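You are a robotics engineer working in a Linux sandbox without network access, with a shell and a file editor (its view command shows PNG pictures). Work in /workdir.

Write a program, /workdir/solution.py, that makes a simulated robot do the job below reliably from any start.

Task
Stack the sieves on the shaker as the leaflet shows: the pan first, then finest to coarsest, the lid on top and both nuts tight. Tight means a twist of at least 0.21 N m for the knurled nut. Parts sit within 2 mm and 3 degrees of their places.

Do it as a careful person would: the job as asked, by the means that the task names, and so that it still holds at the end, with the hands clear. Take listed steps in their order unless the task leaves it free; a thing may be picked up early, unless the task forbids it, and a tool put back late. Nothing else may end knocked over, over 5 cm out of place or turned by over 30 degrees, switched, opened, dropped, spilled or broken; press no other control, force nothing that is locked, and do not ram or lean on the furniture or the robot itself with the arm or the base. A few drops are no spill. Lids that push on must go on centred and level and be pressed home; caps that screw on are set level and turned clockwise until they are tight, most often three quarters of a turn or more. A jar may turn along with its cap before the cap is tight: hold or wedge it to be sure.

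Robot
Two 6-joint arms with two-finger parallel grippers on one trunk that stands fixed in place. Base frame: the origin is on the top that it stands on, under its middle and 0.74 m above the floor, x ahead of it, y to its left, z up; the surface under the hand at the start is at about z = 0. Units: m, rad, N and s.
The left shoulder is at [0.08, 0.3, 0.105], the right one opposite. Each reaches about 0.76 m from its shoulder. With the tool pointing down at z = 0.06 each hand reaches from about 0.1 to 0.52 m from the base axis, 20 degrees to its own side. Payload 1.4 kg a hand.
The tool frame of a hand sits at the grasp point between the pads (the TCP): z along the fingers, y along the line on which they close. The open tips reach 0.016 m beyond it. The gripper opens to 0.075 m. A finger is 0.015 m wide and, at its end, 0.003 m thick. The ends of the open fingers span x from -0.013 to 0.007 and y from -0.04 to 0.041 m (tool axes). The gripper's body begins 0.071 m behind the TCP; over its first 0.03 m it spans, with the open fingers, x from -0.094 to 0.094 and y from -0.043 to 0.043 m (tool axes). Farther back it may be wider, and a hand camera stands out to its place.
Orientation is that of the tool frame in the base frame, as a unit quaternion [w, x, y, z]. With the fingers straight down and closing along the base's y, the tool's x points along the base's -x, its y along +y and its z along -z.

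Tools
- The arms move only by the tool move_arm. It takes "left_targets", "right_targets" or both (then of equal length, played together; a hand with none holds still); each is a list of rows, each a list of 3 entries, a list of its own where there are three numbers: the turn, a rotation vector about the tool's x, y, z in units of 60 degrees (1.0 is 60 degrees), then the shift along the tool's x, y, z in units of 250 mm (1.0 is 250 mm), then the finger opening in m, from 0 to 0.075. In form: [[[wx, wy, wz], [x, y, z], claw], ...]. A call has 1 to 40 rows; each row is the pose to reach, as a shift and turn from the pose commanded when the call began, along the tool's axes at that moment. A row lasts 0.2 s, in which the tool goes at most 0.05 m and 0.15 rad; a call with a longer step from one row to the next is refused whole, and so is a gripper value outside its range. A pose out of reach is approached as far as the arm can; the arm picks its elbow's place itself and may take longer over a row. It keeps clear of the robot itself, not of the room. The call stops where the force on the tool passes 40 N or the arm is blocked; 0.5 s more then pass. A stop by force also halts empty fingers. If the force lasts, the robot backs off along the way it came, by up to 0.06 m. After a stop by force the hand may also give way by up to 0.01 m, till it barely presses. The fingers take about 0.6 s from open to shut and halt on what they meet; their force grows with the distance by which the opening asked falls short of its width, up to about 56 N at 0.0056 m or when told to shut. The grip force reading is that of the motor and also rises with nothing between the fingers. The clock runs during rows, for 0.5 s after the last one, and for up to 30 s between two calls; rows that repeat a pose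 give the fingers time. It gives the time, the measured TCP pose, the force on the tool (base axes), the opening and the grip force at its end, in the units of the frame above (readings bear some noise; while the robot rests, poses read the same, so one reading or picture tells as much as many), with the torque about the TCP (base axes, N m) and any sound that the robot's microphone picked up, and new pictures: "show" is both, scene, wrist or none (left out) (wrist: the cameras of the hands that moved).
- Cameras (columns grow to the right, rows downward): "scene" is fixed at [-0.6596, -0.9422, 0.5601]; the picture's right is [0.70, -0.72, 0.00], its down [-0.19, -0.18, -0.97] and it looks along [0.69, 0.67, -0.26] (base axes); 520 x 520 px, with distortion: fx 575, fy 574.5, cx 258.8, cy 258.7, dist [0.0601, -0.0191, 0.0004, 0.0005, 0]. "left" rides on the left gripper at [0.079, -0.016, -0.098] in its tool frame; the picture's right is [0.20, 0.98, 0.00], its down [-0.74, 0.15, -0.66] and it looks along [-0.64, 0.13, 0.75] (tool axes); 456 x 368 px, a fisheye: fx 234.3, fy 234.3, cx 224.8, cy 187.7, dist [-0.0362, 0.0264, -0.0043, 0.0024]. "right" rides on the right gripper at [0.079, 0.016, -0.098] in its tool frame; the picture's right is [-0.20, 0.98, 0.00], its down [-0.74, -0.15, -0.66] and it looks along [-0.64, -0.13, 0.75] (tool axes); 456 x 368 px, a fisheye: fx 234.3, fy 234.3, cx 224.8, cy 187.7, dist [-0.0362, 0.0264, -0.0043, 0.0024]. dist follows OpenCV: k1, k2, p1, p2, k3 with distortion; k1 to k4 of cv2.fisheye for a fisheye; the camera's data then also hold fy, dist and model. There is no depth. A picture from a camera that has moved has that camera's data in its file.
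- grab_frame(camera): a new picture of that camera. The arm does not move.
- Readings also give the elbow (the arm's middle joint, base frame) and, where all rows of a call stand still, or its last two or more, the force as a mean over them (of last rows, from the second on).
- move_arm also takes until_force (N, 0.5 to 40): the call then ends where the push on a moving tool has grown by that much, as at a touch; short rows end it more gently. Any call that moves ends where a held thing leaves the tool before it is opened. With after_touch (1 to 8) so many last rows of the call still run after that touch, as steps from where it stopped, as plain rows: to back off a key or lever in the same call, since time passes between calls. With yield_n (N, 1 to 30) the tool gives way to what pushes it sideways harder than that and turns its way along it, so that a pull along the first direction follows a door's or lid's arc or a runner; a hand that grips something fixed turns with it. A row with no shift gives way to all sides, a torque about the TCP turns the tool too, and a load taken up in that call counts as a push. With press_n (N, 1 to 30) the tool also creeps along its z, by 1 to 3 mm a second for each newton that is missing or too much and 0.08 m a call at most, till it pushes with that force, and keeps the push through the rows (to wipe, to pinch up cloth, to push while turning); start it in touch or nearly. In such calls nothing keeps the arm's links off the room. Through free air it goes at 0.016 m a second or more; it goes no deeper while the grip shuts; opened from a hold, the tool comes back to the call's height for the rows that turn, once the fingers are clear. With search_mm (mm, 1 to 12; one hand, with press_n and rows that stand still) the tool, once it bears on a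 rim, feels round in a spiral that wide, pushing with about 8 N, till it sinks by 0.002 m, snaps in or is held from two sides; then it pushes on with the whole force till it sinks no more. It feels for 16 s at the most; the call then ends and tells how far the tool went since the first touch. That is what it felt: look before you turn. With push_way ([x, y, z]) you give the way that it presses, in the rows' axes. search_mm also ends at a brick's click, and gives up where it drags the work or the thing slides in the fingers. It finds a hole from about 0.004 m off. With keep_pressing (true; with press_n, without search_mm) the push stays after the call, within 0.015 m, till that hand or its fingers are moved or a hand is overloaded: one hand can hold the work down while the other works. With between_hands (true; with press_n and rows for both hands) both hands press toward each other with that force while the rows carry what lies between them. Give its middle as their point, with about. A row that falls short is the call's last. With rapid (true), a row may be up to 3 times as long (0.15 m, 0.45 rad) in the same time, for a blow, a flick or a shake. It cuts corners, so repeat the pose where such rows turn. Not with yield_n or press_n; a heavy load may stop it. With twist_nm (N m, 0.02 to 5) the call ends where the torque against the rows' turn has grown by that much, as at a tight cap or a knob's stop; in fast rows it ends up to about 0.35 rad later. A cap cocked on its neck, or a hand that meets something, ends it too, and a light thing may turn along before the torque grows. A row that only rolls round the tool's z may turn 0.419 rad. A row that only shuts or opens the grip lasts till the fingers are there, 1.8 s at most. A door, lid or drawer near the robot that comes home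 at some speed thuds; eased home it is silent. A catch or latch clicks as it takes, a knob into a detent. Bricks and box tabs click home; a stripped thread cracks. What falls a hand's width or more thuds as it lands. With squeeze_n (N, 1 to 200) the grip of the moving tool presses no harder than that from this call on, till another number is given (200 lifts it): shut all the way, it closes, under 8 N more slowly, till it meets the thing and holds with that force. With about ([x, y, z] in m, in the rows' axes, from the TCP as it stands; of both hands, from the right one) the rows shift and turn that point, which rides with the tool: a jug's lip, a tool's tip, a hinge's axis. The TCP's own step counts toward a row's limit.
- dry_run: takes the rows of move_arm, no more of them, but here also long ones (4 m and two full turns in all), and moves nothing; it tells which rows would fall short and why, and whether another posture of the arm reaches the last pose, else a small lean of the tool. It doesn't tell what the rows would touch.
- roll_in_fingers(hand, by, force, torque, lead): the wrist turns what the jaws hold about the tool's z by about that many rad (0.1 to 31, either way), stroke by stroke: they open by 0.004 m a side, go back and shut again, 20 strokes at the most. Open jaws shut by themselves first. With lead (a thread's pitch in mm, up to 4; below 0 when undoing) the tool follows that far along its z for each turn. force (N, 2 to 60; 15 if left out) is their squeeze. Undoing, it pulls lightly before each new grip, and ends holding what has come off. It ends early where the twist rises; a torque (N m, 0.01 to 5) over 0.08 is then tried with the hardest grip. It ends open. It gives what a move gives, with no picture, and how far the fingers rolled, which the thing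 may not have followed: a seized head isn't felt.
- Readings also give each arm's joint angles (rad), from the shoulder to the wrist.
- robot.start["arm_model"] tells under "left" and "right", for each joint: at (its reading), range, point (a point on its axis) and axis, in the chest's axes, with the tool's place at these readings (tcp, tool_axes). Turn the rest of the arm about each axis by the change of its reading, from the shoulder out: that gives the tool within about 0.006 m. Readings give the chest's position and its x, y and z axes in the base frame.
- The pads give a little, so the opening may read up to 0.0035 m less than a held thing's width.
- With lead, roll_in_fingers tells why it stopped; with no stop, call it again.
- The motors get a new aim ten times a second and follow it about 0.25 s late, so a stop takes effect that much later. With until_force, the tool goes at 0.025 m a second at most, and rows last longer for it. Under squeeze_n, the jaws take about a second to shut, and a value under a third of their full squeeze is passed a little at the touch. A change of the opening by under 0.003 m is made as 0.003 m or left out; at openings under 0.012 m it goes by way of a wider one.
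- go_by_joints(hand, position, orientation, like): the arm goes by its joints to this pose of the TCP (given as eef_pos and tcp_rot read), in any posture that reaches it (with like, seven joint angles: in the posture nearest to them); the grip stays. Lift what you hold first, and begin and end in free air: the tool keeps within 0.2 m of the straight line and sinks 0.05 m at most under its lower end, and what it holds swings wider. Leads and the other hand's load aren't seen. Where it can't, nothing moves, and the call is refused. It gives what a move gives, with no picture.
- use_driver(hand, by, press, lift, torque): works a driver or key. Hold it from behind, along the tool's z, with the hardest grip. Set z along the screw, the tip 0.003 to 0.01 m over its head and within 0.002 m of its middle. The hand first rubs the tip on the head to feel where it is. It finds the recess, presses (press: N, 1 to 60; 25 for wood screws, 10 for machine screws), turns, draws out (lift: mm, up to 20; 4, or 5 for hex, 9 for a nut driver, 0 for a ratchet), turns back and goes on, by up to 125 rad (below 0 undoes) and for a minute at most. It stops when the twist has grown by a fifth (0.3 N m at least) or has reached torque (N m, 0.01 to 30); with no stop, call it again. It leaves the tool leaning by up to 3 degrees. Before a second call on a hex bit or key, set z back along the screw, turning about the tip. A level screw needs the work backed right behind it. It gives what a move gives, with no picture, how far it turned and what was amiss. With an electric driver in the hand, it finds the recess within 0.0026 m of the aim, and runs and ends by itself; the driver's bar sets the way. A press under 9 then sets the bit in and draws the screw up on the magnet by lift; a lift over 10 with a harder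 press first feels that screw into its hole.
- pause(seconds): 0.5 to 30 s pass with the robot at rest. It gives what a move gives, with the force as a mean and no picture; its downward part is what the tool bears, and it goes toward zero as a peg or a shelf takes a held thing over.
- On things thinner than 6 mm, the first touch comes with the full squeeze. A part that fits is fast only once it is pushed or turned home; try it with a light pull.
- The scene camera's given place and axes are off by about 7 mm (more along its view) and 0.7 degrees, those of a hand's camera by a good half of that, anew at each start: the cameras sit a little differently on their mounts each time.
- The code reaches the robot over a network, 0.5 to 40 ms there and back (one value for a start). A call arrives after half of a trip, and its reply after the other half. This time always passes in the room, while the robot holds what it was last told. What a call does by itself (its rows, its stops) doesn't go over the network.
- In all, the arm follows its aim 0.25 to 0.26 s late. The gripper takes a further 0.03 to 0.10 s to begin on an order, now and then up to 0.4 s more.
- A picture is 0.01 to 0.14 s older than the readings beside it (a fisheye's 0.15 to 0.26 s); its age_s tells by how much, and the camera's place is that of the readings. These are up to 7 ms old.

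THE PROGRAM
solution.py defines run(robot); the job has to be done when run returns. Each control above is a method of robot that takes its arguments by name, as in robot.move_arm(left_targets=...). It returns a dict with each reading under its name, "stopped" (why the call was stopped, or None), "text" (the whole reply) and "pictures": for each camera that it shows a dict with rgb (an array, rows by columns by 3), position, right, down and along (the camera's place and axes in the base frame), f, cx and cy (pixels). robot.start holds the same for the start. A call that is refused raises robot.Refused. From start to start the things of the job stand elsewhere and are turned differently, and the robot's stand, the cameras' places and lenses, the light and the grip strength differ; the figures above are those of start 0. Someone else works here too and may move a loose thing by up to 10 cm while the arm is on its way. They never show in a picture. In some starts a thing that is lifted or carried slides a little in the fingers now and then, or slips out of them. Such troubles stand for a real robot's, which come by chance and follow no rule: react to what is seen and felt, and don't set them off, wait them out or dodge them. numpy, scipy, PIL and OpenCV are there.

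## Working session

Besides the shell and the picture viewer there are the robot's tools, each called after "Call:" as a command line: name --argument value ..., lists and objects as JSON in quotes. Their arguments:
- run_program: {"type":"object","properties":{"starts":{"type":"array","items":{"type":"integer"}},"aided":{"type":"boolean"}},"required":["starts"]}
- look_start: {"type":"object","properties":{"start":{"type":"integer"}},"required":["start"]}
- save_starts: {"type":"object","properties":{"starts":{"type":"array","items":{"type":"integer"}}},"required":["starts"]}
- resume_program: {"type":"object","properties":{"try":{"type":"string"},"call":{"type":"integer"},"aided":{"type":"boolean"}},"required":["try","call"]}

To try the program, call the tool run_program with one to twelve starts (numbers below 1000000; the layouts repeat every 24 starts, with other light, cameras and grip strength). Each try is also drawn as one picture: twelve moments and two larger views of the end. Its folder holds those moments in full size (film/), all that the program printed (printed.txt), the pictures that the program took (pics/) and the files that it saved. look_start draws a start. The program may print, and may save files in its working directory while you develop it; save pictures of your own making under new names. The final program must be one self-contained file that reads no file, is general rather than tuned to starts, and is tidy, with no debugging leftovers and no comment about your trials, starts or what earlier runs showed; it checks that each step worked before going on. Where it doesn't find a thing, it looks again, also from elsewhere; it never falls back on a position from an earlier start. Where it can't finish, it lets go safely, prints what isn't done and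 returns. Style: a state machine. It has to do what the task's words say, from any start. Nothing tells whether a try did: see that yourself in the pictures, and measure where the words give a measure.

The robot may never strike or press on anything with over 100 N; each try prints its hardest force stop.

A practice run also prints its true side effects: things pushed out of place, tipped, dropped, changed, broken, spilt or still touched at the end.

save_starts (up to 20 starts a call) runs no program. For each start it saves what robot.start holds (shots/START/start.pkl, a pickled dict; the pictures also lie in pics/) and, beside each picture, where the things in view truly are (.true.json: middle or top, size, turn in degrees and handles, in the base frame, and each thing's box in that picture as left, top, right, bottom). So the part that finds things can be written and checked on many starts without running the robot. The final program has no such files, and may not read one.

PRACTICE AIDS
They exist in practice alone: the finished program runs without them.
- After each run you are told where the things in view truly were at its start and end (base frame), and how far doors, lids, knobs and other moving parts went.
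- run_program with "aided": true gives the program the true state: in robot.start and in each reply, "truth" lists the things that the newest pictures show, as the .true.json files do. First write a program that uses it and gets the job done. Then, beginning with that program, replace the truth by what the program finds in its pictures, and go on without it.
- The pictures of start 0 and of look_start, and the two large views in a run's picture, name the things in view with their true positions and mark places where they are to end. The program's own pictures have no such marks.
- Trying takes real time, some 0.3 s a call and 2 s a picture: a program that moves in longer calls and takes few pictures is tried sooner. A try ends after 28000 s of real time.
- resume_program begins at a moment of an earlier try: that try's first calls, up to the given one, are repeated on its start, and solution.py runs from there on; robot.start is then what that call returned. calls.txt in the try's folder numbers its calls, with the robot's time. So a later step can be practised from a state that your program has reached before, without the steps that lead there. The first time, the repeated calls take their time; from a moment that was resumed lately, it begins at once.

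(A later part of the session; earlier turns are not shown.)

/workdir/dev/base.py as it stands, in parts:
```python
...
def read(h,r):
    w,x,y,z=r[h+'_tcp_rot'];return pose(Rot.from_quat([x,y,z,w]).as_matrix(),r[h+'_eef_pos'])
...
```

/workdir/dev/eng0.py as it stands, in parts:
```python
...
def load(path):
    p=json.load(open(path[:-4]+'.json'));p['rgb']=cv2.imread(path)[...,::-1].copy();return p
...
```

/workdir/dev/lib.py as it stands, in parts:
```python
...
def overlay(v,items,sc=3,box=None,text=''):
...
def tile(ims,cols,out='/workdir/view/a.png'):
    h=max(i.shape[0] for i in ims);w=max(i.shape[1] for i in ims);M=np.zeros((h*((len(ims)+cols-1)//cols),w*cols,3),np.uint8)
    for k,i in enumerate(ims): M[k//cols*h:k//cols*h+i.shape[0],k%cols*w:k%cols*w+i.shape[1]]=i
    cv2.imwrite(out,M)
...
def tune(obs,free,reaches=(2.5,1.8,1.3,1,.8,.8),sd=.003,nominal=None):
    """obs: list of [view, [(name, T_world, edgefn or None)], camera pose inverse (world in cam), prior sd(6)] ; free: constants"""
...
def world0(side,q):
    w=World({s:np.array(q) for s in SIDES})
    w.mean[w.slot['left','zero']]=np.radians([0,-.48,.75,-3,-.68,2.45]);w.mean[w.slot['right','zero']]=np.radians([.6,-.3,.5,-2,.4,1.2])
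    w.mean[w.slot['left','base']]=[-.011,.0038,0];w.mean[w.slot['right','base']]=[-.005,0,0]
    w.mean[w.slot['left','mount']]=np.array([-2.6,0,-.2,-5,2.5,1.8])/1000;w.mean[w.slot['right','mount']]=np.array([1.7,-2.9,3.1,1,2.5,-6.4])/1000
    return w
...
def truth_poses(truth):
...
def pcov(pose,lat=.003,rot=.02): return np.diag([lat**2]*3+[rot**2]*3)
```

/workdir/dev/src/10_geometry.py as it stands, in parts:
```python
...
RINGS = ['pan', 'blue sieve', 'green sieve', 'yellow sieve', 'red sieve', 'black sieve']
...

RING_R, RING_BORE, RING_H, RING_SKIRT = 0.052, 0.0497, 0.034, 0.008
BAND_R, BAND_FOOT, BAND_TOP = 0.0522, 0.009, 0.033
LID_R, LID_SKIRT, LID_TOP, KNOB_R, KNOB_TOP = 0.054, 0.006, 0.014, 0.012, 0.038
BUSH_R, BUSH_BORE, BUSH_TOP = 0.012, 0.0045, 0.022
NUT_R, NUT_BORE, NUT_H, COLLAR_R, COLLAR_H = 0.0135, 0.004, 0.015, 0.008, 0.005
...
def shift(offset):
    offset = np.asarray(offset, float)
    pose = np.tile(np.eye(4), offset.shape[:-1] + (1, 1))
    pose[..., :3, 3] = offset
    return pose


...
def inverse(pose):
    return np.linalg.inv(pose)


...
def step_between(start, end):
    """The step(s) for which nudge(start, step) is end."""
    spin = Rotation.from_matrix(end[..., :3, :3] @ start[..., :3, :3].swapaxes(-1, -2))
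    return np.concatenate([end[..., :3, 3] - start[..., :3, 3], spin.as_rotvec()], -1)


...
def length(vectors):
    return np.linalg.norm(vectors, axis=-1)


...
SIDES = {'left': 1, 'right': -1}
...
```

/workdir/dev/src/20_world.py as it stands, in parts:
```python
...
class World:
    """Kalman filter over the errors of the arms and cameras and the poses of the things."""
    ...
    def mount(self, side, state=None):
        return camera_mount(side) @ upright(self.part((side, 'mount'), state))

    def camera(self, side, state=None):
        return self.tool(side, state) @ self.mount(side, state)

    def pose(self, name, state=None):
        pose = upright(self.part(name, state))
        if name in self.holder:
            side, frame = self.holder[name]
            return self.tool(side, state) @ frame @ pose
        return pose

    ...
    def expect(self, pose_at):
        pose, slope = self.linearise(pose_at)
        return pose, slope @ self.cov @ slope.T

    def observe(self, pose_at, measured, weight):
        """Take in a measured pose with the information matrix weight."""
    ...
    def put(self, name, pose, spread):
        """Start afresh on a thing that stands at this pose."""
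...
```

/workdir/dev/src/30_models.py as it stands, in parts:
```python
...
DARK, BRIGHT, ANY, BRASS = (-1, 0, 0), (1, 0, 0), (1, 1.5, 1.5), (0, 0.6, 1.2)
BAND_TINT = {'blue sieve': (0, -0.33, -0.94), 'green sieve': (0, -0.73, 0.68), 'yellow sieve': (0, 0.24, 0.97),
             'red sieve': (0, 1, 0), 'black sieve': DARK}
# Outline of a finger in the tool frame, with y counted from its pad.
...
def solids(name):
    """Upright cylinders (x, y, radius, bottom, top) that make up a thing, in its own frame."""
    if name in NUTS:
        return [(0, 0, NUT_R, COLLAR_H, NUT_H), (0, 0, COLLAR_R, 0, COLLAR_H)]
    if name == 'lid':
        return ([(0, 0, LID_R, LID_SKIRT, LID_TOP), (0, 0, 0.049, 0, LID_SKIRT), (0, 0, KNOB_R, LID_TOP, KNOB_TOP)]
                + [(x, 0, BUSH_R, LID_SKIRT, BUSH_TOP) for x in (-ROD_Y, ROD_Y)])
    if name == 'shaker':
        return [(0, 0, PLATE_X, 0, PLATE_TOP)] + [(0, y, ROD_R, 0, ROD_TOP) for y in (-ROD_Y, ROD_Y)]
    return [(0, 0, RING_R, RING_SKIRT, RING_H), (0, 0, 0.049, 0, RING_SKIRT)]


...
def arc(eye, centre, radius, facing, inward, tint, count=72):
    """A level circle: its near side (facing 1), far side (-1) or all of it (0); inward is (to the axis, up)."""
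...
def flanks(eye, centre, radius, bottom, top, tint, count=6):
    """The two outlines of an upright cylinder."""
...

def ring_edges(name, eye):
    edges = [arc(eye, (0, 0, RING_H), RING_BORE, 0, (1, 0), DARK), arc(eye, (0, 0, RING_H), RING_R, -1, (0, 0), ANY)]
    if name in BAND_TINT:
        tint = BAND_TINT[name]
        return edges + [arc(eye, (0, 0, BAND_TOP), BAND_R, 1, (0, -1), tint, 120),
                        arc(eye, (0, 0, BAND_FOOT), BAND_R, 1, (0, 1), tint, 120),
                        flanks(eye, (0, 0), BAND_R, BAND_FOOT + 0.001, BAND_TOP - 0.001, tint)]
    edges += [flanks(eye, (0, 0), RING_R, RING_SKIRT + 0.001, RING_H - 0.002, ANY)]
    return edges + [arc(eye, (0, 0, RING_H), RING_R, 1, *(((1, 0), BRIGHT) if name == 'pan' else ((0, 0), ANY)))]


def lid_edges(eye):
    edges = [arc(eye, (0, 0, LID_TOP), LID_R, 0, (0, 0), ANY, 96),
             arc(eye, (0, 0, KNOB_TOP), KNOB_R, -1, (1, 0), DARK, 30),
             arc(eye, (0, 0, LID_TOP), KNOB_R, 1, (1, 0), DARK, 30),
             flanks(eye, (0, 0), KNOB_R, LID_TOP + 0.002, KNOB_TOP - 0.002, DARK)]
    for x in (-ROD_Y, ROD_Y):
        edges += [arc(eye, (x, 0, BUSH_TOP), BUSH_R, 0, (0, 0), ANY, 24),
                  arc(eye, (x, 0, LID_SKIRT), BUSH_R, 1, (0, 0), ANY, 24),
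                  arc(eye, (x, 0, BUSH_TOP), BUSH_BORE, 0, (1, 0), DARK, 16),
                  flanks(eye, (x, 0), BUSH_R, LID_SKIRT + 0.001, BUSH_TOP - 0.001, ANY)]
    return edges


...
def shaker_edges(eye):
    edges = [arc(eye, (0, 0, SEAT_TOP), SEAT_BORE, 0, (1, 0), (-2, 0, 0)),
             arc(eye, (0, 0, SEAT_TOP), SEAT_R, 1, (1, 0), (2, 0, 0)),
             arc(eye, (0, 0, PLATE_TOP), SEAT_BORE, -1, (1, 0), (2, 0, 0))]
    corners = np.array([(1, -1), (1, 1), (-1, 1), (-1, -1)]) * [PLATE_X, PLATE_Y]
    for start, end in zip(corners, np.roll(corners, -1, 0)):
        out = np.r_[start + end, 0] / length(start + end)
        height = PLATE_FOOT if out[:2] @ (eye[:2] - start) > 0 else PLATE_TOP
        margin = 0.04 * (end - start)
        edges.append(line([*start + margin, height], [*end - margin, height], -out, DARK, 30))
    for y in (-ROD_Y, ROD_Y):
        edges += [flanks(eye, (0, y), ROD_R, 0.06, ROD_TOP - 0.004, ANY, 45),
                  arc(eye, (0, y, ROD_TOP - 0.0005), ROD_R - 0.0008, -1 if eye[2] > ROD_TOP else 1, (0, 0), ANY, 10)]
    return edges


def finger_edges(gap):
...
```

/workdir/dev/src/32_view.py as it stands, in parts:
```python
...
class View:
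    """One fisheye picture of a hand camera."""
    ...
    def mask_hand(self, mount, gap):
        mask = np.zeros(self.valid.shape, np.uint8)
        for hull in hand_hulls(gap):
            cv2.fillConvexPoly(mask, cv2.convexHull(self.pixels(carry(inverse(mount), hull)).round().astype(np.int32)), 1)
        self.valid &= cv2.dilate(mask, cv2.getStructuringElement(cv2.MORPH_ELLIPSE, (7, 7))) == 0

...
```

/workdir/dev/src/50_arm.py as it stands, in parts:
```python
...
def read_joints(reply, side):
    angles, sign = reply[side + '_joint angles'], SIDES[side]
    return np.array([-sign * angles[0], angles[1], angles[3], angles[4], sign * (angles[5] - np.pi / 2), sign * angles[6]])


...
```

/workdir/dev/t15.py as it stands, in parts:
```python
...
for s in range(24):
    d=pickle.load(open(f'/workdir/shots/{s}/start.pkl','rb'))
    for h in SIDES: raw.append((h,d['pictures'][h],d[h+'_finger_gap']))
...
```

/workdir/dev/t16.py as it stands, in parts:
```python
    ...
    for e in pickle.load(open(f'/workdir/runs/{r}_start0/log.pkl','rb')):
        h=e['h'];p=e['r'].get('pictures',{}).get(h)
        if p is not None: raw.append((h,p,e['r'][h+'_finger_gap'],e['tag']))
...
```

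View /workdir/view/a.png

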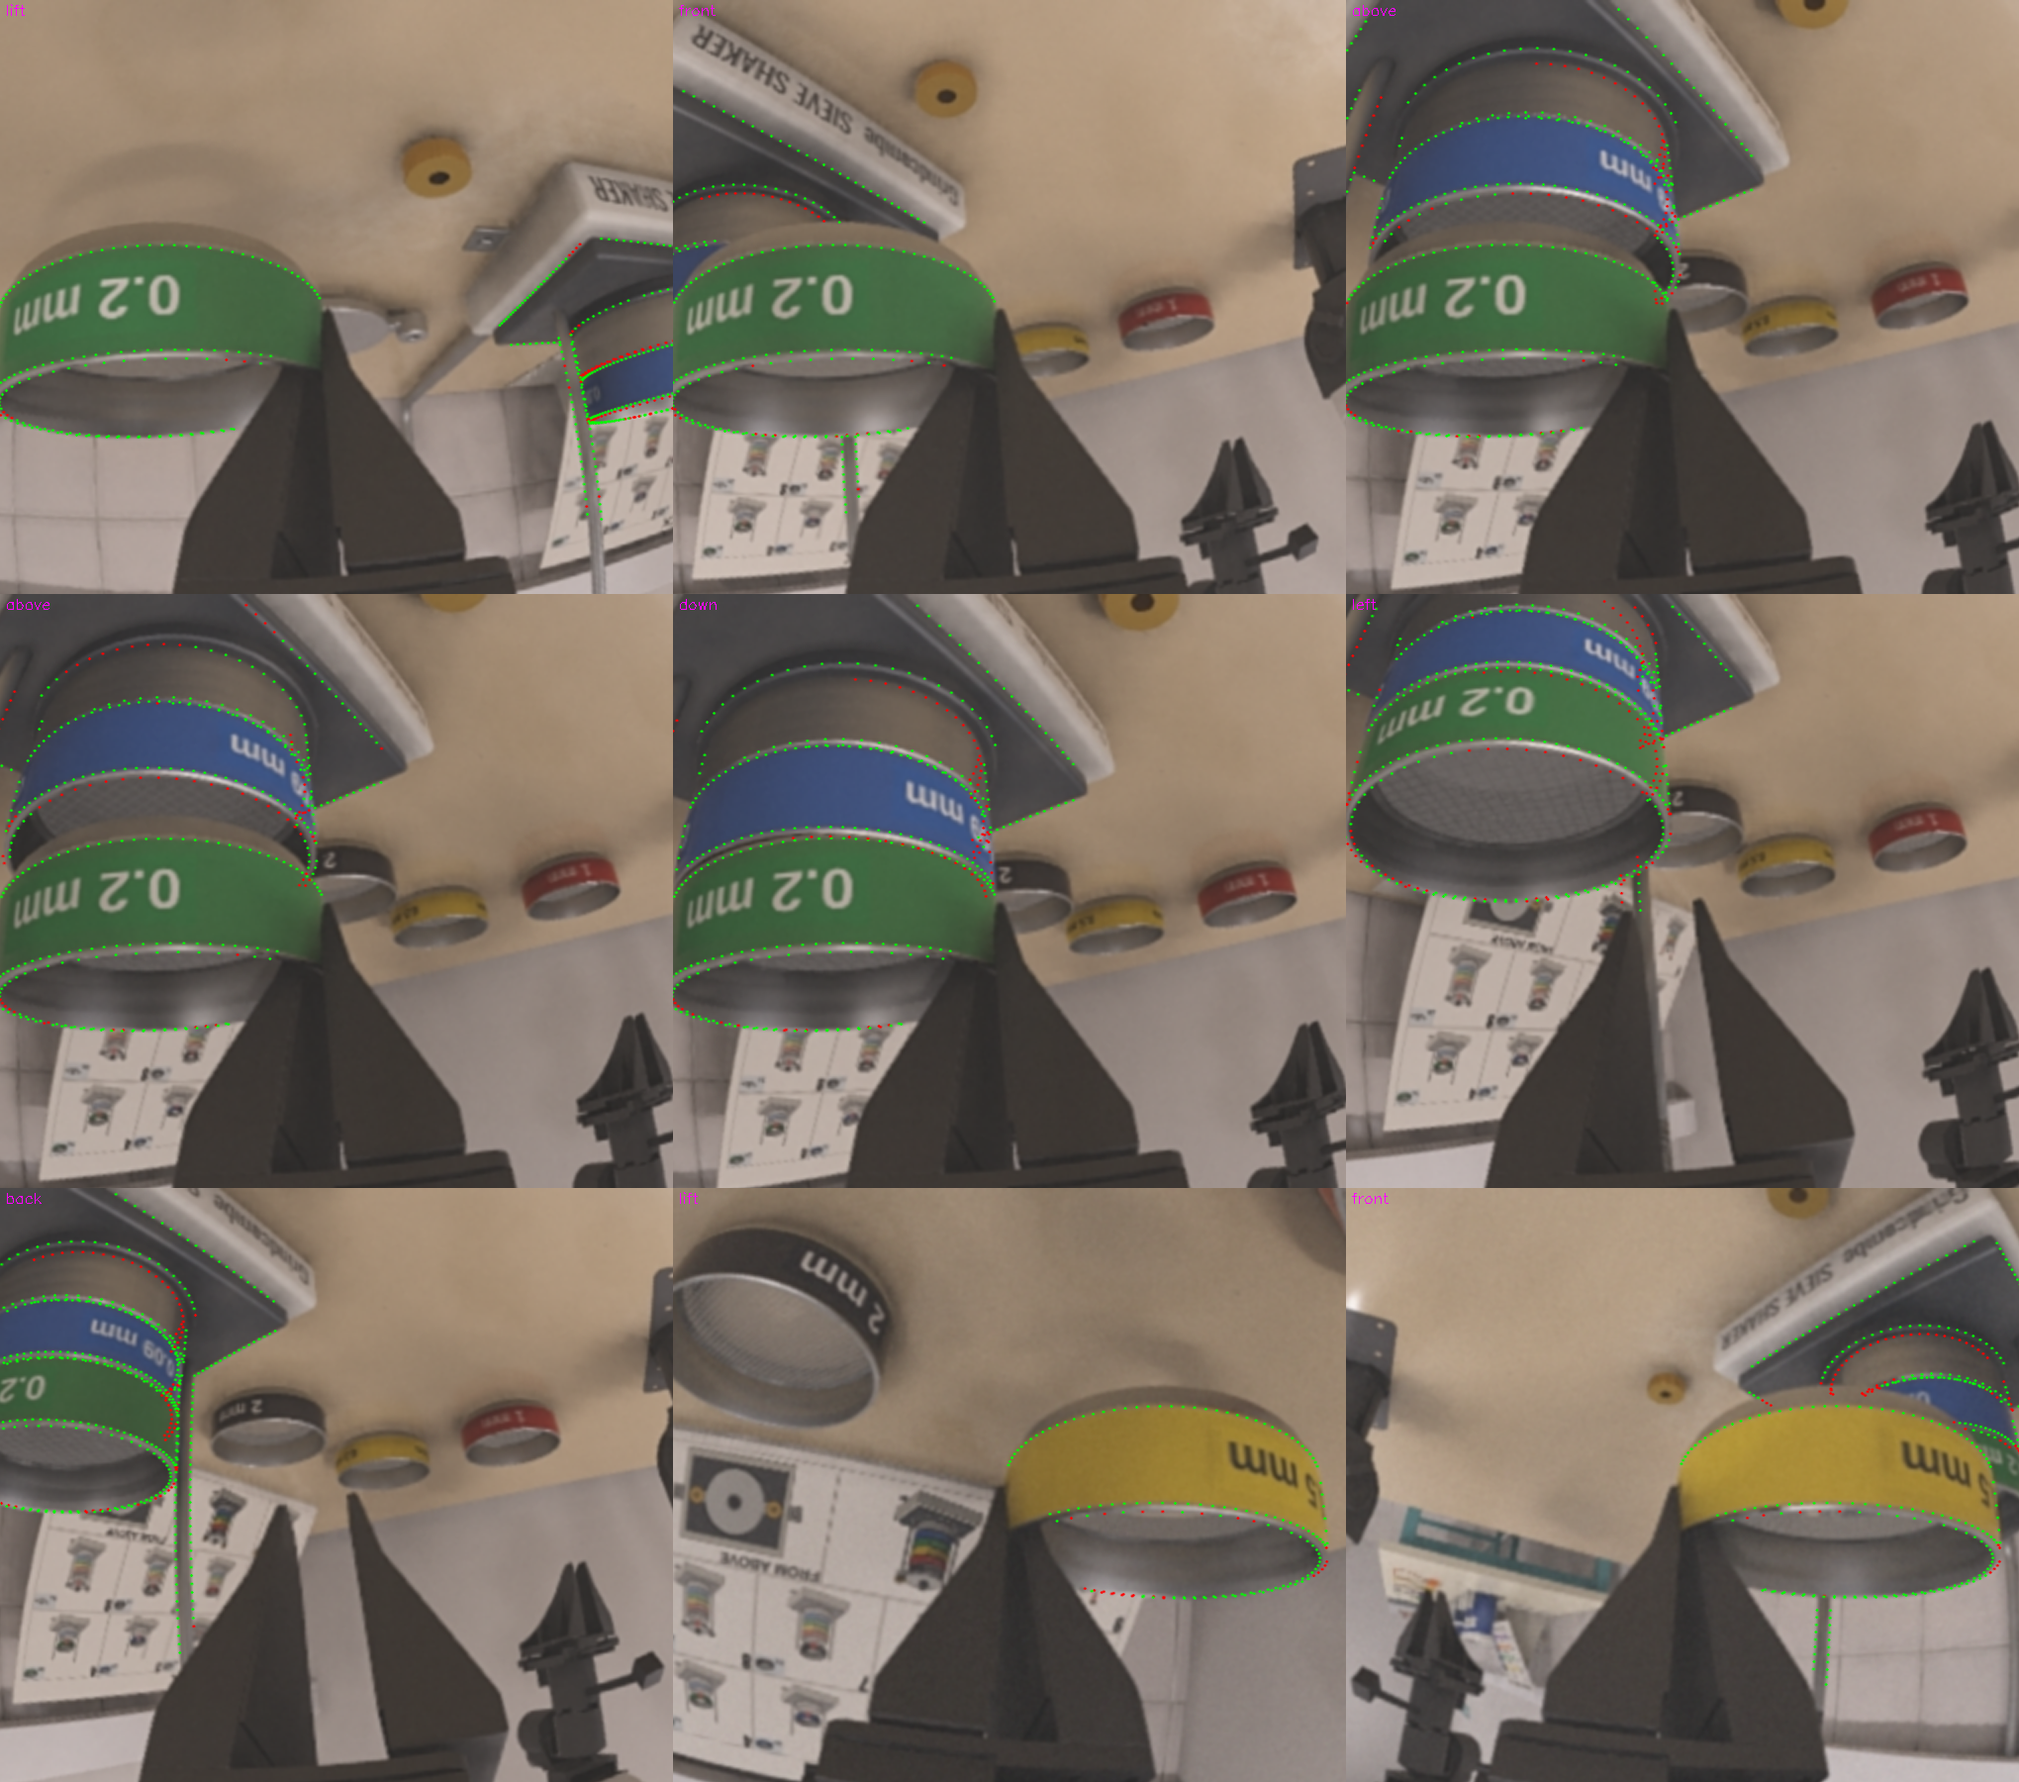

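```bash
cd /workdir/dev; cat > t18.py <<'E'
from lib import *
L=pickle.load(open('/workdir/runs/016_start0/log.pkl','rb'))
ims=[]
for k,box in ((12,(50,0,240,170)),(5,(220,0,410,170)),(2,(220,0,410,230)),(33,(220,0,410,170))):
    p=L[k][5];im=p['rgb'][box[1]:box[3],box[0]:box[2],::-1];ims.append(cv2.resize(cv2.convertScaleAbs(im,alpha=1.4),None,fx=4.5,fy=4.5,interpolation=cv2.INTER_CUBIC))
tile(ims,2)
E
python t18.py
```

```text
(no output)
```

View /workdir/view/a.png

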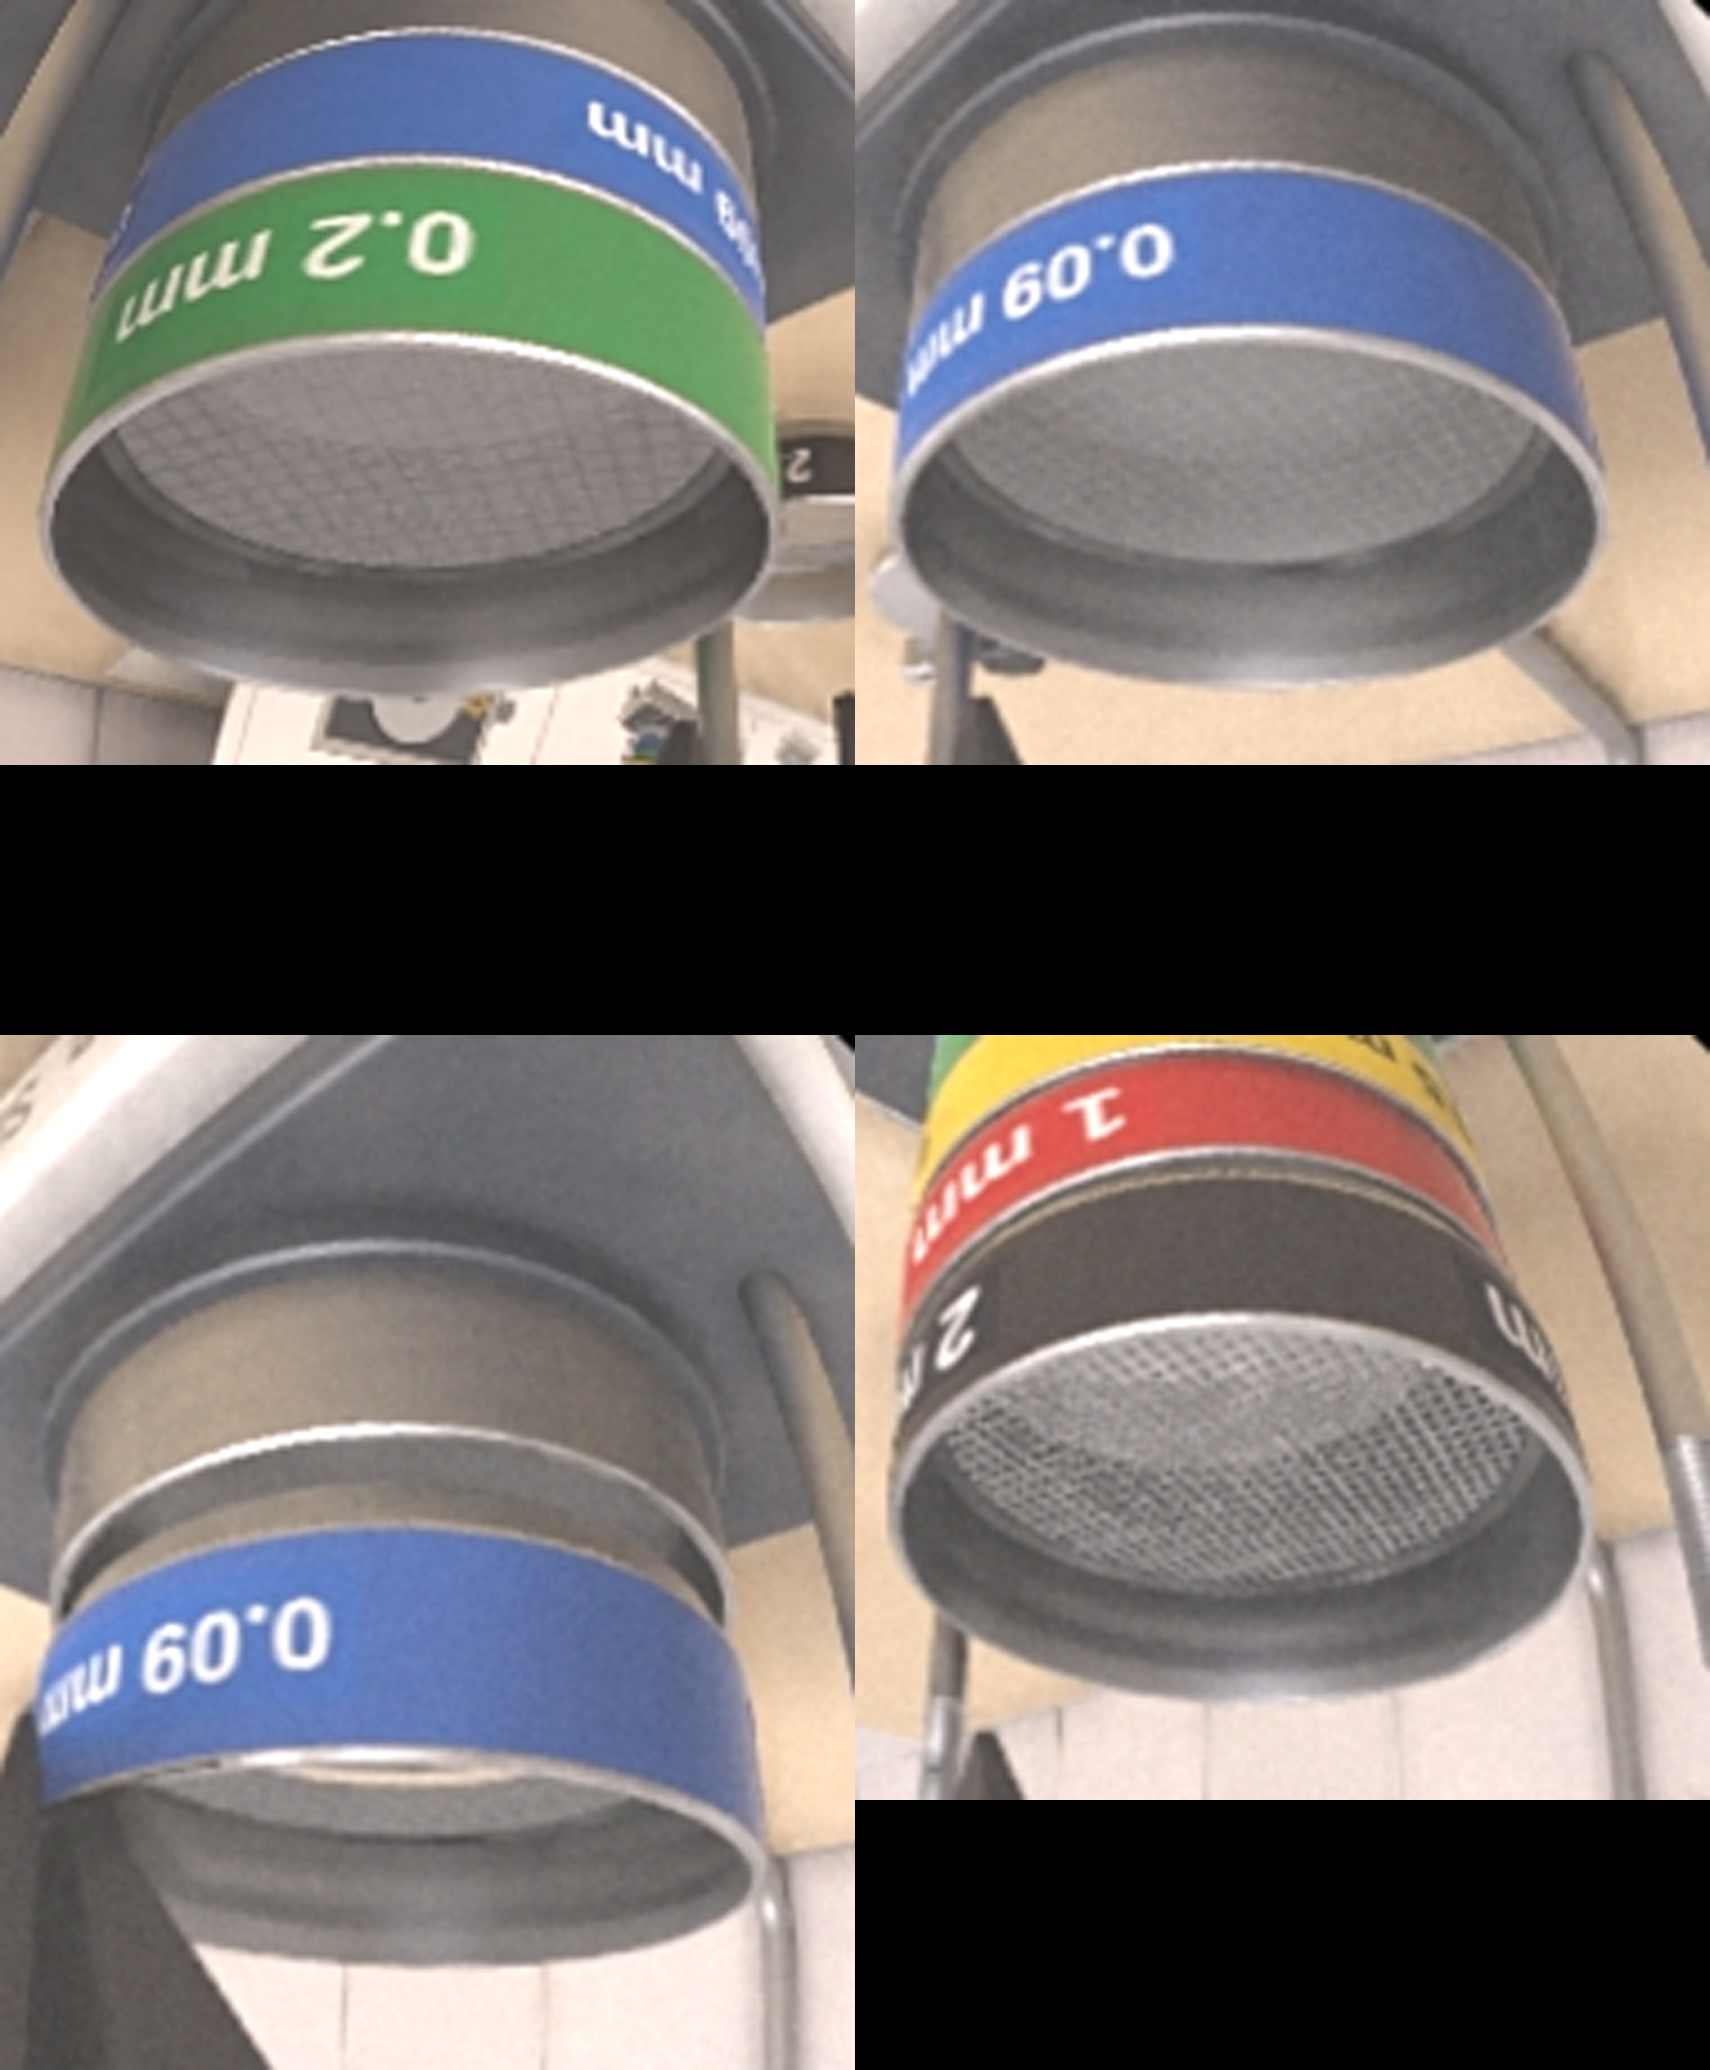

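```bash
cd /workdir/dev; python - <<'E'
s=open('src/30_models.py').read()
a=s.index('def ring_edges');b=s.index('def lid_edges')
s=s[:a]+'''def ring_edges(name, eye):
    bore = arc(eye, (0, 0, RIM_Z), RING_BORE, 0, (1, 0), DARK)
    to_eye = eye - bore[:, 0]
    steep = (to_eye[:, :2] * bore[:, 2, :2]).sum(1) < 0.9 * to_eye[:, 2]
    edges = [bore[steep], arc(eye, (0, 0, RIM_Z), RIM_R, -1, (0, 0), ANY)]
    if name in BAND_TINT:
        tint = BAND_TINT[name]
        return edges + [arc(eye, (0, 0, BAND_TOP), BAND_R, 1, (0, -1), tint, 120),
                        arc(eye, (0, 0, BAND_FOOT), BAND_R, 1, (0, 1), tint, 120),
                        flanks(eye, (0, 0), BAND_R, BAND_FOOT + 0.001, BAND_TOP - 0.001, tint)]
    edges += [flanks(eye, (0, 0), RING_R, RING_SKIRT + 0.001, RING_H - 0.002, ANY)]
    return edges + [arc(eye, (0, 0, PAN_TOP), RING_R, 1, *(((0, 1), BRIGHT) if name == 'pan' else ((0, 0), ANY)))]


'''+s[b:]
open('src/30_models.py','w').write(s)
s=open('src/10_geometry.py').read()
s=s.replace("BAND_R, BAND_FOOT, BAND_TOP = 0.0522, 0.009, 0.033\n","BAND_R, BAND_FOOT, BAND_TOP = 0.0522, 0.009, 0.033\nRIM_R, RIM_Z, PAN_TOP = 0.0517, 0.0337, 0.0330\n")
open('src/10_geometry.py','w').write(s)
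E
cat > t19.py <<'E'
from lib import *
obs=[];show=[]
L=pickle.load(open('/workdir/runs/016_start0/log.pkl','rb'))
for tag,n,h,q,gap,p,tr in L[:28]:
    w=world0(h,q);C=inverse(w.camera(h));P=truth_poses(tr);P['shaker']=shift([.3677,.0099,0])
    v=View(p,[1,1,1]);v.mask_hand(w.mount(h),gap);v.blockers={k:C@T for k,T in P.items()}
    if tag in('lift','front','above','down') or n=='red sieve':
        f=v.fit(n,C@P[n],pcov(0,.004,.04));v.blockers[n]=f.pose
        if f.score>.6 and tag in('lift','front'): obs.append([v,[(n,np.eye(4),None)],f.pose,[.01]*3+[.1]*3])
    st=[k for k in RINGS if P[k][2,3]>.03 and (k!=n or tag in('left','back')) and k!='red sieve']
    if tag=='lift': continue
    f=v.fit(st[-1],C@P[st[-1]],pcov(0,.004,.03))
    if f is None or f.score<.6 or f.extent<200: continue
    T=f.pose@inverse(P[st[-1]])
    for k in st+['shaker']: v.blockers[k]=T@P[k]
    obs.append([v,[(k,P[k],None) for k in st+['shaker']],T@P[st[-1]],[.01]*3+[.1]*3]);obs[-1][1]=[(k,inverse(P[st[-1]])@A,e) for k,A,e in obs[-1][1]];show.append(obs[-1])
n0=len(obs)
for s in range(24):
    d=pickle.load(open(f'/workdir/shots/{s}/start.pkl','rb'))
    for h in SIDES:
        tr=json.load(open(f'/workdir/shots/{s}/pics/000_{h}.true.json'));P=truth_poses(tr if isinstance(tr,list) else tr['things'])
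        w=World({k:read_joints(d,k) for k in SIDES});v=View(d['pictures'][h],[1,1,1]);fn=lambda s:inverse(w.mount(h,s));T,cov=w.expect(fn);f=v.fit('fingers',T,cov,finger_edges(.075));w.observe(fn,f.pose,f.weight);v.mask_hand(w.mount(h),.075)
        for k in P:
            if k not in RINGS: continue
            w.put(k,P[k],[0]*6);T,cov=w.expect(lambda s:inverse(w.camera(h,s))@w.pose(k,s))
            if length(T[:3,3])>.33: continue
            f=v.fit(k,T,cov)
            if f and f.score>.6 and f.extent>250: obs.append([v,[(k,np.eye(4),None)],f.pose,[.01]*3+[.05]*3])
print(n0,len(obs))
tune(obs,['BAND_FOOT','BAND_TOP','RIM_R','RIM_Z','RING_BORE','PAN_TOP','RING_R','SEAT_TOP','SEAT_R','SEAT_BORE','PLATE_X','PLATE_Y','PLATE_FOOT','PLATE_TOP','ROD_R','ROD_Y'],sd=.001)
ims=[overlay(o[0],[(n,o[2]@P,None) for n,P,_ in o[1]],2,(40,0,420,280)) for o in show[::3][:6]]
ims+=[overlay(o[0],[(n,o[2]@P,None) for n,P,_ in o[1]],2,(40,0,420,280)) for o in obs[n0::4][:6]];tile(ims,3)
E
python t19.py
```

```text
27 78
BAND_FOOT=8.87(0.17) BAND_TOP=32.85(0.16) RIM_R=50.37(0.05) RIM_Z=33.51(0.15) RING_BORE=50.20(0.03) PAN_TOP=33.05(0.18) RING_R=52.03(0.06) SEAT_TOP=53.74(0.20) SEAT_R=56.10(0.08) SEAT_BORE=54.04(0.08) PLATE_X=61.72(0.16) PLATE_Y=84.91(0.11) PLATE_FOOT=35.44(0.38) PLATE_TOP=43.56(0.19) ROD_R=3.73(0.02) ROD_Y=70.17(0.05) score 0.56..0.81..0.88
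```

View /workdir/view/a.png

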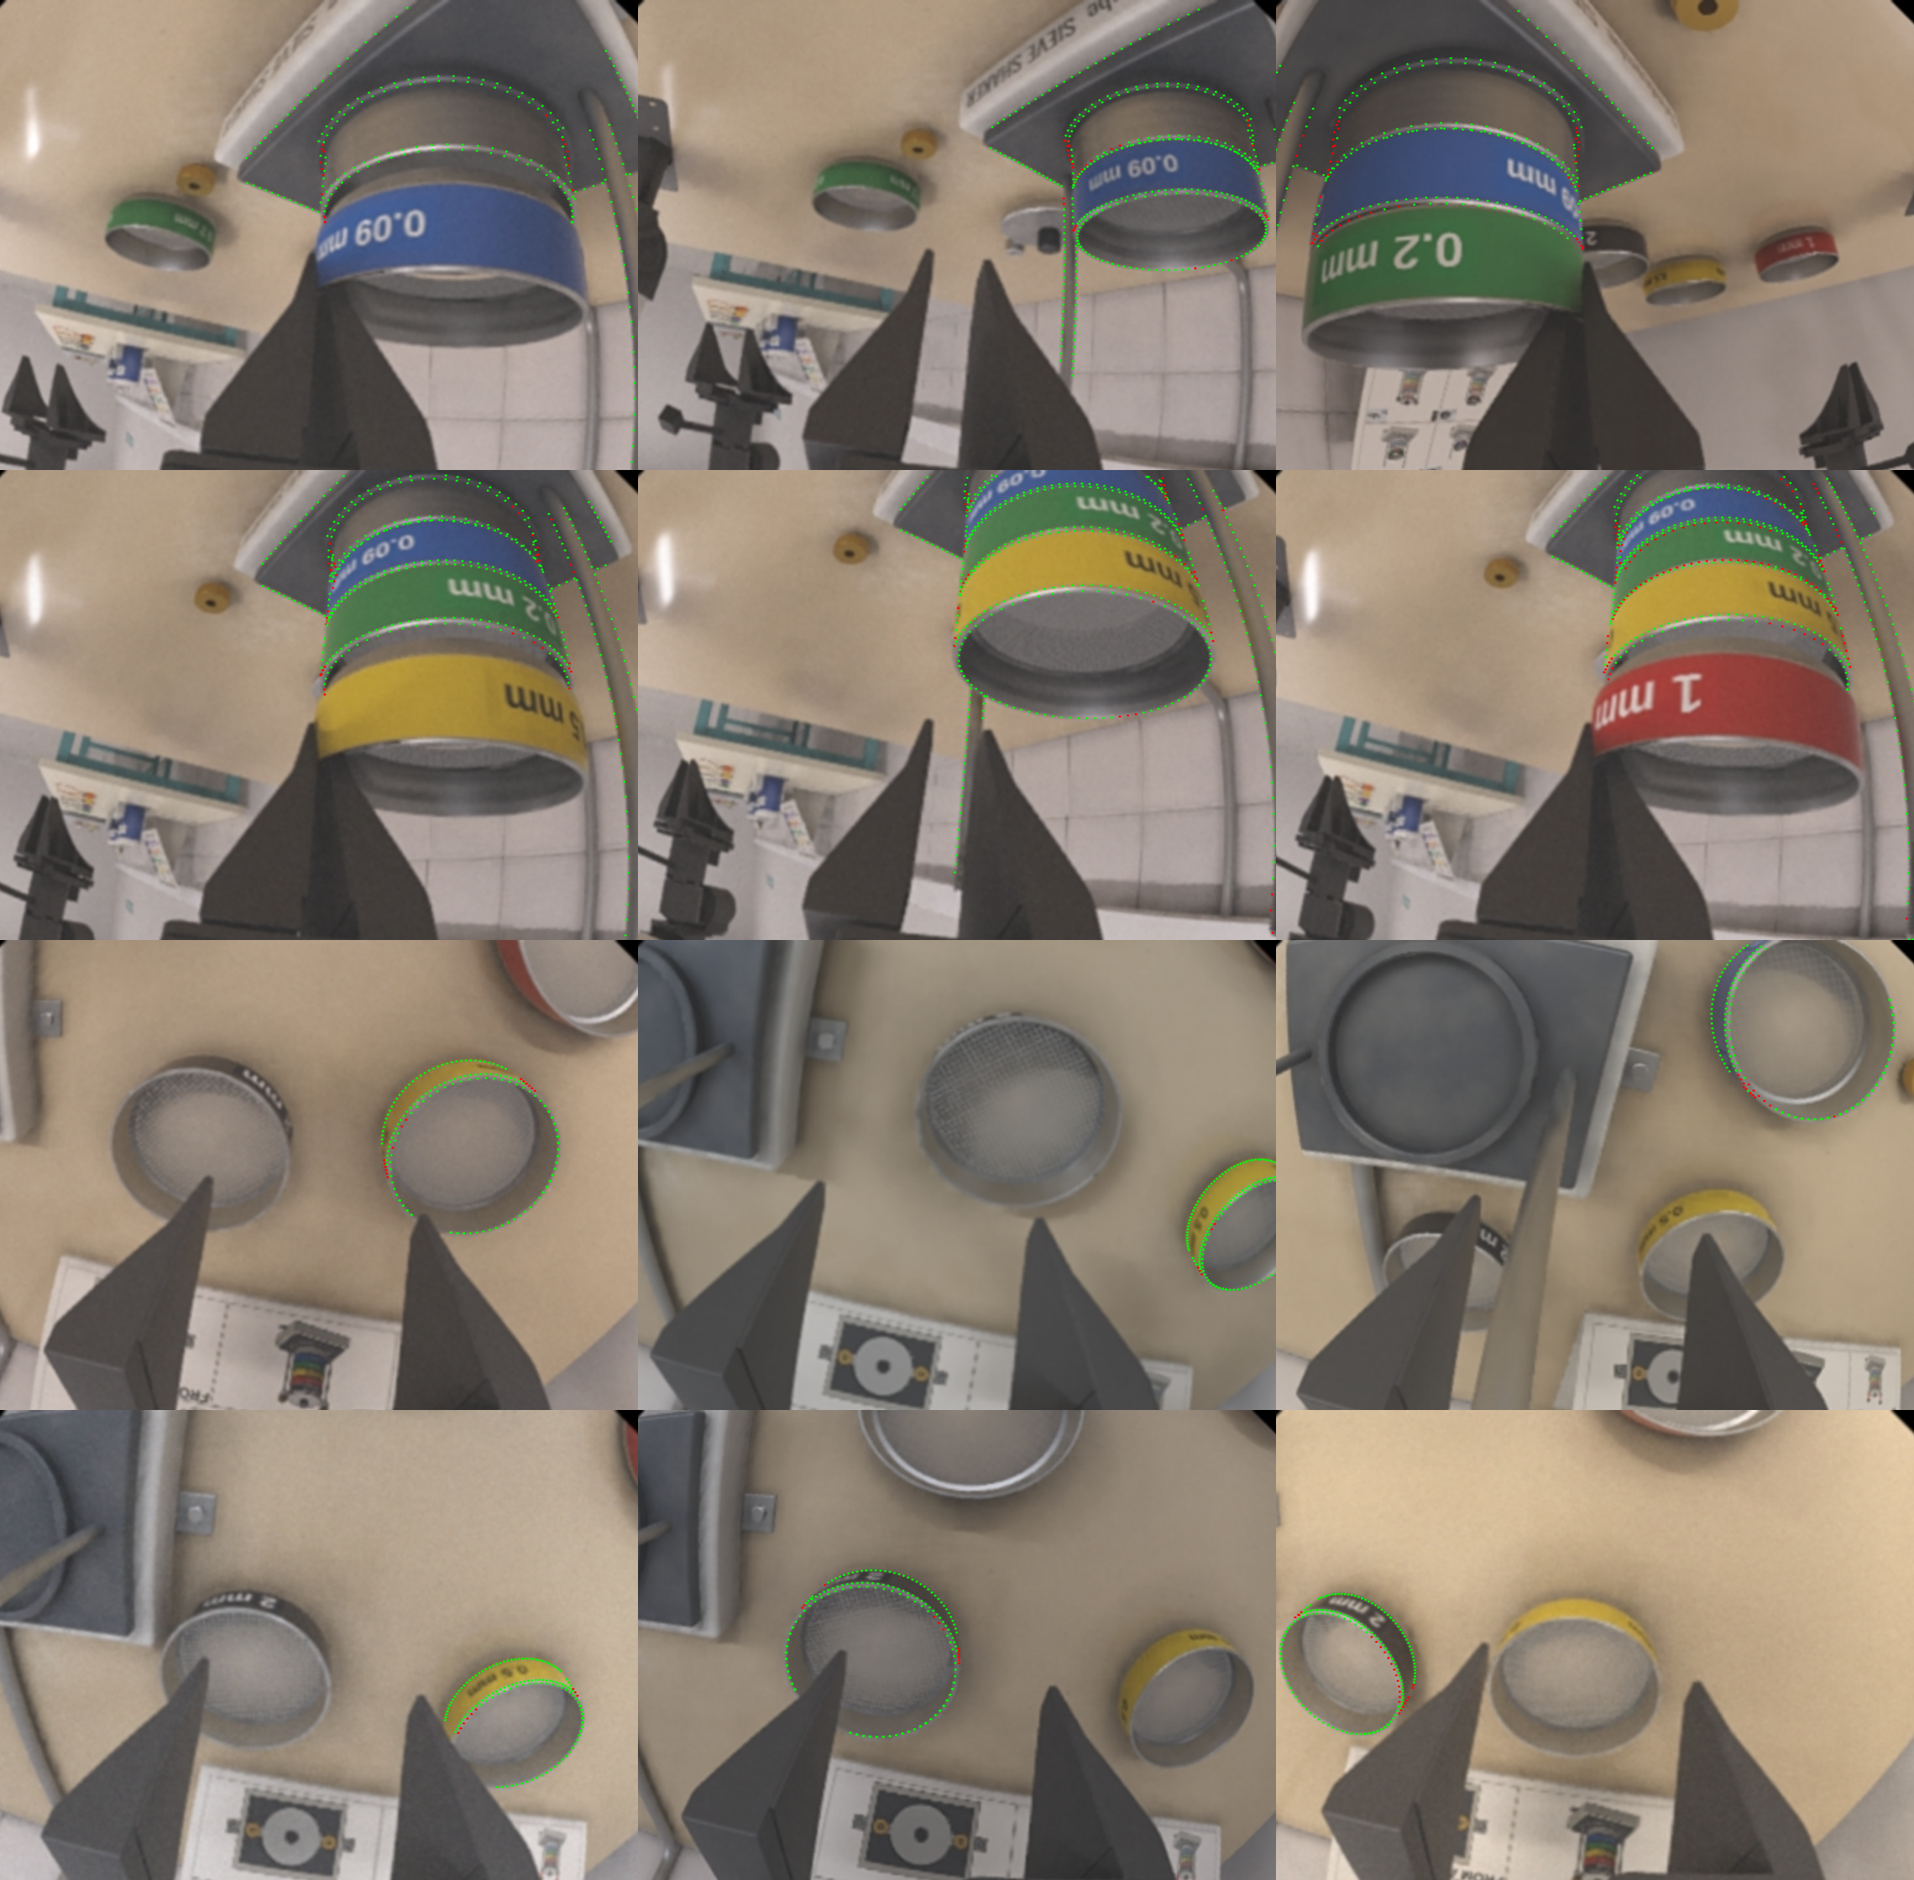

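```bash
cd /workdir/dev; python - <<'E'
s=open('src/30_models.py').read()
a=s.index('    bore = arc(eye, (0, 0, RIM_Z)');b=s.index("    if name in BAND_TINT:")
s=s[:a]+'''    edges = [arc(eye, (0, 0, RIM_Z), RING_BORE, 0, (1, 0), DARK, 96)]
'''+s[b:]
s=s.replace("return [(0, 0, RING_R, RING_SKIRT, RING_H), (0, 0, 0.049, 0, RING_SKIRT)]","return [(0, 0, RING_R, RING_SKIRT - 0.002, RING_H), (0, 0, 0.049, 0, RING_SKIRT)]")
open('src/30_models.py','w').write(s)
s=open('src/10_geometry.py').read()
s=s.replace("0.052, 0.0497, 0.034, 0.008","0.052, 0.0502, 0.034, 0.008").replace("0.0522, 0.009, 0.033\n","0.0522, 0.0089, 0.0329\n").replace("RIM_R, RIM_Z, PAN_TOP = 0.0517, 0.0337, 0.0330","RIM_Z, PAN_TOP = 0.0336, 0.0330")
open('src/10_geometry.py','w').write(s)
E
cat > t20.py <<'E'
from lib import *
obs=[];show=[]
L=pickle.load(open('/workdir/runs/016_start0/log.pkl','rb'))
for tag,n,h,q,gap,p,tr in L[:28]:
    w=world0(h,q);C=inverse(w.camera(h));P=truth_poses(tr);P['shaker']=shift([.3677,.0099,0])
    v=View(p,[1,1,1]);v.mask_hand(w.mount(h),gap);v.blockers={k:C@T for k,T in P.items()}
    if tag in('lift','front','above','down') or n=='red sieve':
        f=v.fit(n,C@P[n],pcov(0,.004,.04));v.blockers[n]=f.pose
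    st=[k for k in RINGS if P[k][2,3]>.03 and (k!=n or tag in('left','back')) and k!='red sieve']
    if tag=='lift': continue
    f=v.fit(st[-1],C@P[st[-1]],pcov(0,.004,.03))
    if f is None or f.score<.6 or f.extent<200: continue
    T=f.pose@inverse(P[st[-1]])
    for k in st+['shaker']: v.blockers[k]=T@P[k]
    obs.append([v,[(k,inverse(P[st[-1]])@P[k],None) for k in st+['shaker']],T@P[st[-1]],[.01]*3+[.1]*3])
n0=len(obs);raw=[]
for r in ('005','008'):
    for e in pickle.load(open(f'/workdir/runs/{r}_start0/log.pkl','rb')):
        h=e['h'];p=e['r'].get('pictures',{}).get(h)
        if p is not None: raw.append((h,p,e['r'][h+'_finger_gap'],read_joints(e['r'],h)))
print(len(raw));last=None
for h,p,gap,q in raw:
    if last is not None and length(q-last)<.05: continue
    last=q
    w=world0(h,q);C=inverse(w.camera(h));v=View(p,[1,1,1]);v.mask_hand(w.mount(h),gap);S=C@shift([.3677,.0099,0])
    if length(S[:3,3])>.42: continue
    f=v.fit('shaker',S,pcov(0,.005,.025))
    if f and f.score>.5 and f.extent>600: obs.append([v,[('shaker',np.eye(4),None)],f.pose,[.01]*3+[.05]*3]);print(h,round(f.score,2),int(f.extent),(1000*step_between(shift([.3677,.0099,0]),inverse(C)@f.pose)).round(1))
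print(n0,len(obs))
tune(obs,['BAND_FOOT','BAND_TOP','RIM_Z','RING_BORE','PAN_TOP','RING_R','SEAT_TOP','SEAT_R','SEAT_BORE','PLATE_X','PLATE_Y','PLATE_FOOT','PLATE_TOP','ROD_R','ROD_Y','ROD_TOP'],sd=.001)
ims=[overlay(o[0],[(n,o[2]@P,None) for n,P,_ in o[1]],2) for o in obs[n0::max(1,(len(obs)-n0)//4)][:4]];tile(ims,2)
E
python t20.py
```

```text
77
left 0.8 1277 [-11.5  13.8   4.2  44.   34.5  -7.1]
left 0.85 788 [-0.7 -0.3 -6.7 -3.9  0.8 -8. ]
left 0.84 766 [ -4.4  -4.   -5.   -9.6   1.2 -18. ]
left 0.8 869 [ -5.8   1.9  -5.1   8.9   8.9 -10.1]
left 0.83 640 [ -3.8  -0.   -5.6  -2.4  -0.5 -11.8]
left 0.85 823 [-4.8  0.6 -3.  -2.7 10.2 -5.2]
left 0.78 798 [ -2.1  -0.8  -3.5  -9.2  -2.1 -13.3]
left 0.84 1099 [-3.8  0.7 -3.5 -3.2  2.1 -8. ]
left 0.86 1250 [-3.1  0.4 -3.3 -3.7  3.  -6.7]
left 0.85 867 [-3.8  0.6 -2.7 -1.7  7.2 -3.1]
left 0.84 1179 [-2.5 -0.3 -2.7 -3.6  4.5 -3.6]
left 0.81 1216 [ -0.6  -2.9  -4.3 -10.7  -1.3 -13.8]
left 0.83 645 [ -4.    1.1  -5.9  -4.4   4.3 -10.5]
right 0.85 720 [-0.7  0.8 -2.3 11.  -6.5  1.7]
right 0.83 830 [ 0.4  1.3 -0.6 12.1 -7.2 -4.9]
right 0.77 793 [ 0.5  4.2 -0.7 20.6 -7.7  0.4]
right 0.83 1092 [-1.9  3.  -0.1 14.5  2.6 -4.8]
right 0.83 1237 [-2.1  4.1 -0.6 15.8  5.  -5.6]
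right 0.85 944 [-3.6  6.  -1.6 20.4  4.2 -5.6]
right 0.83 1347 [-1.7  6.5  0.9 23.4  4.3 -5.2]
right 0.76 1274 [ 0.2  8.8 -0.2 33.   0.2  3. ]
right 0.84 695 [-0.4 -0.1 -2.7 11.3 -4.6 -2.3]
20 42
BAND_FOOT=9.22(0.35) BAND_TOP=33.23(0.35) RIM_Z=33.86(0.35) RING_BORE=50.44(0.05) PAN_TOP=33.39(0.36) RING_R=52.04(0.06) SEAT_TOP=53.38(0.35) SEAT_R=55.80(0.06) SEAT_BORE=49.97(0.06) PLATE_X=61.04(0.09) PLATE_Y=84.42(0.08) PLATE_FOOT=34.30(0.38) PLATE_TOP=45.05(0.36) ROD_R=3.73(0.01) ROD_Y=70.36(0.05) ROD_TOP=250.50(0.37) score 0.75..0.84..0.88
```

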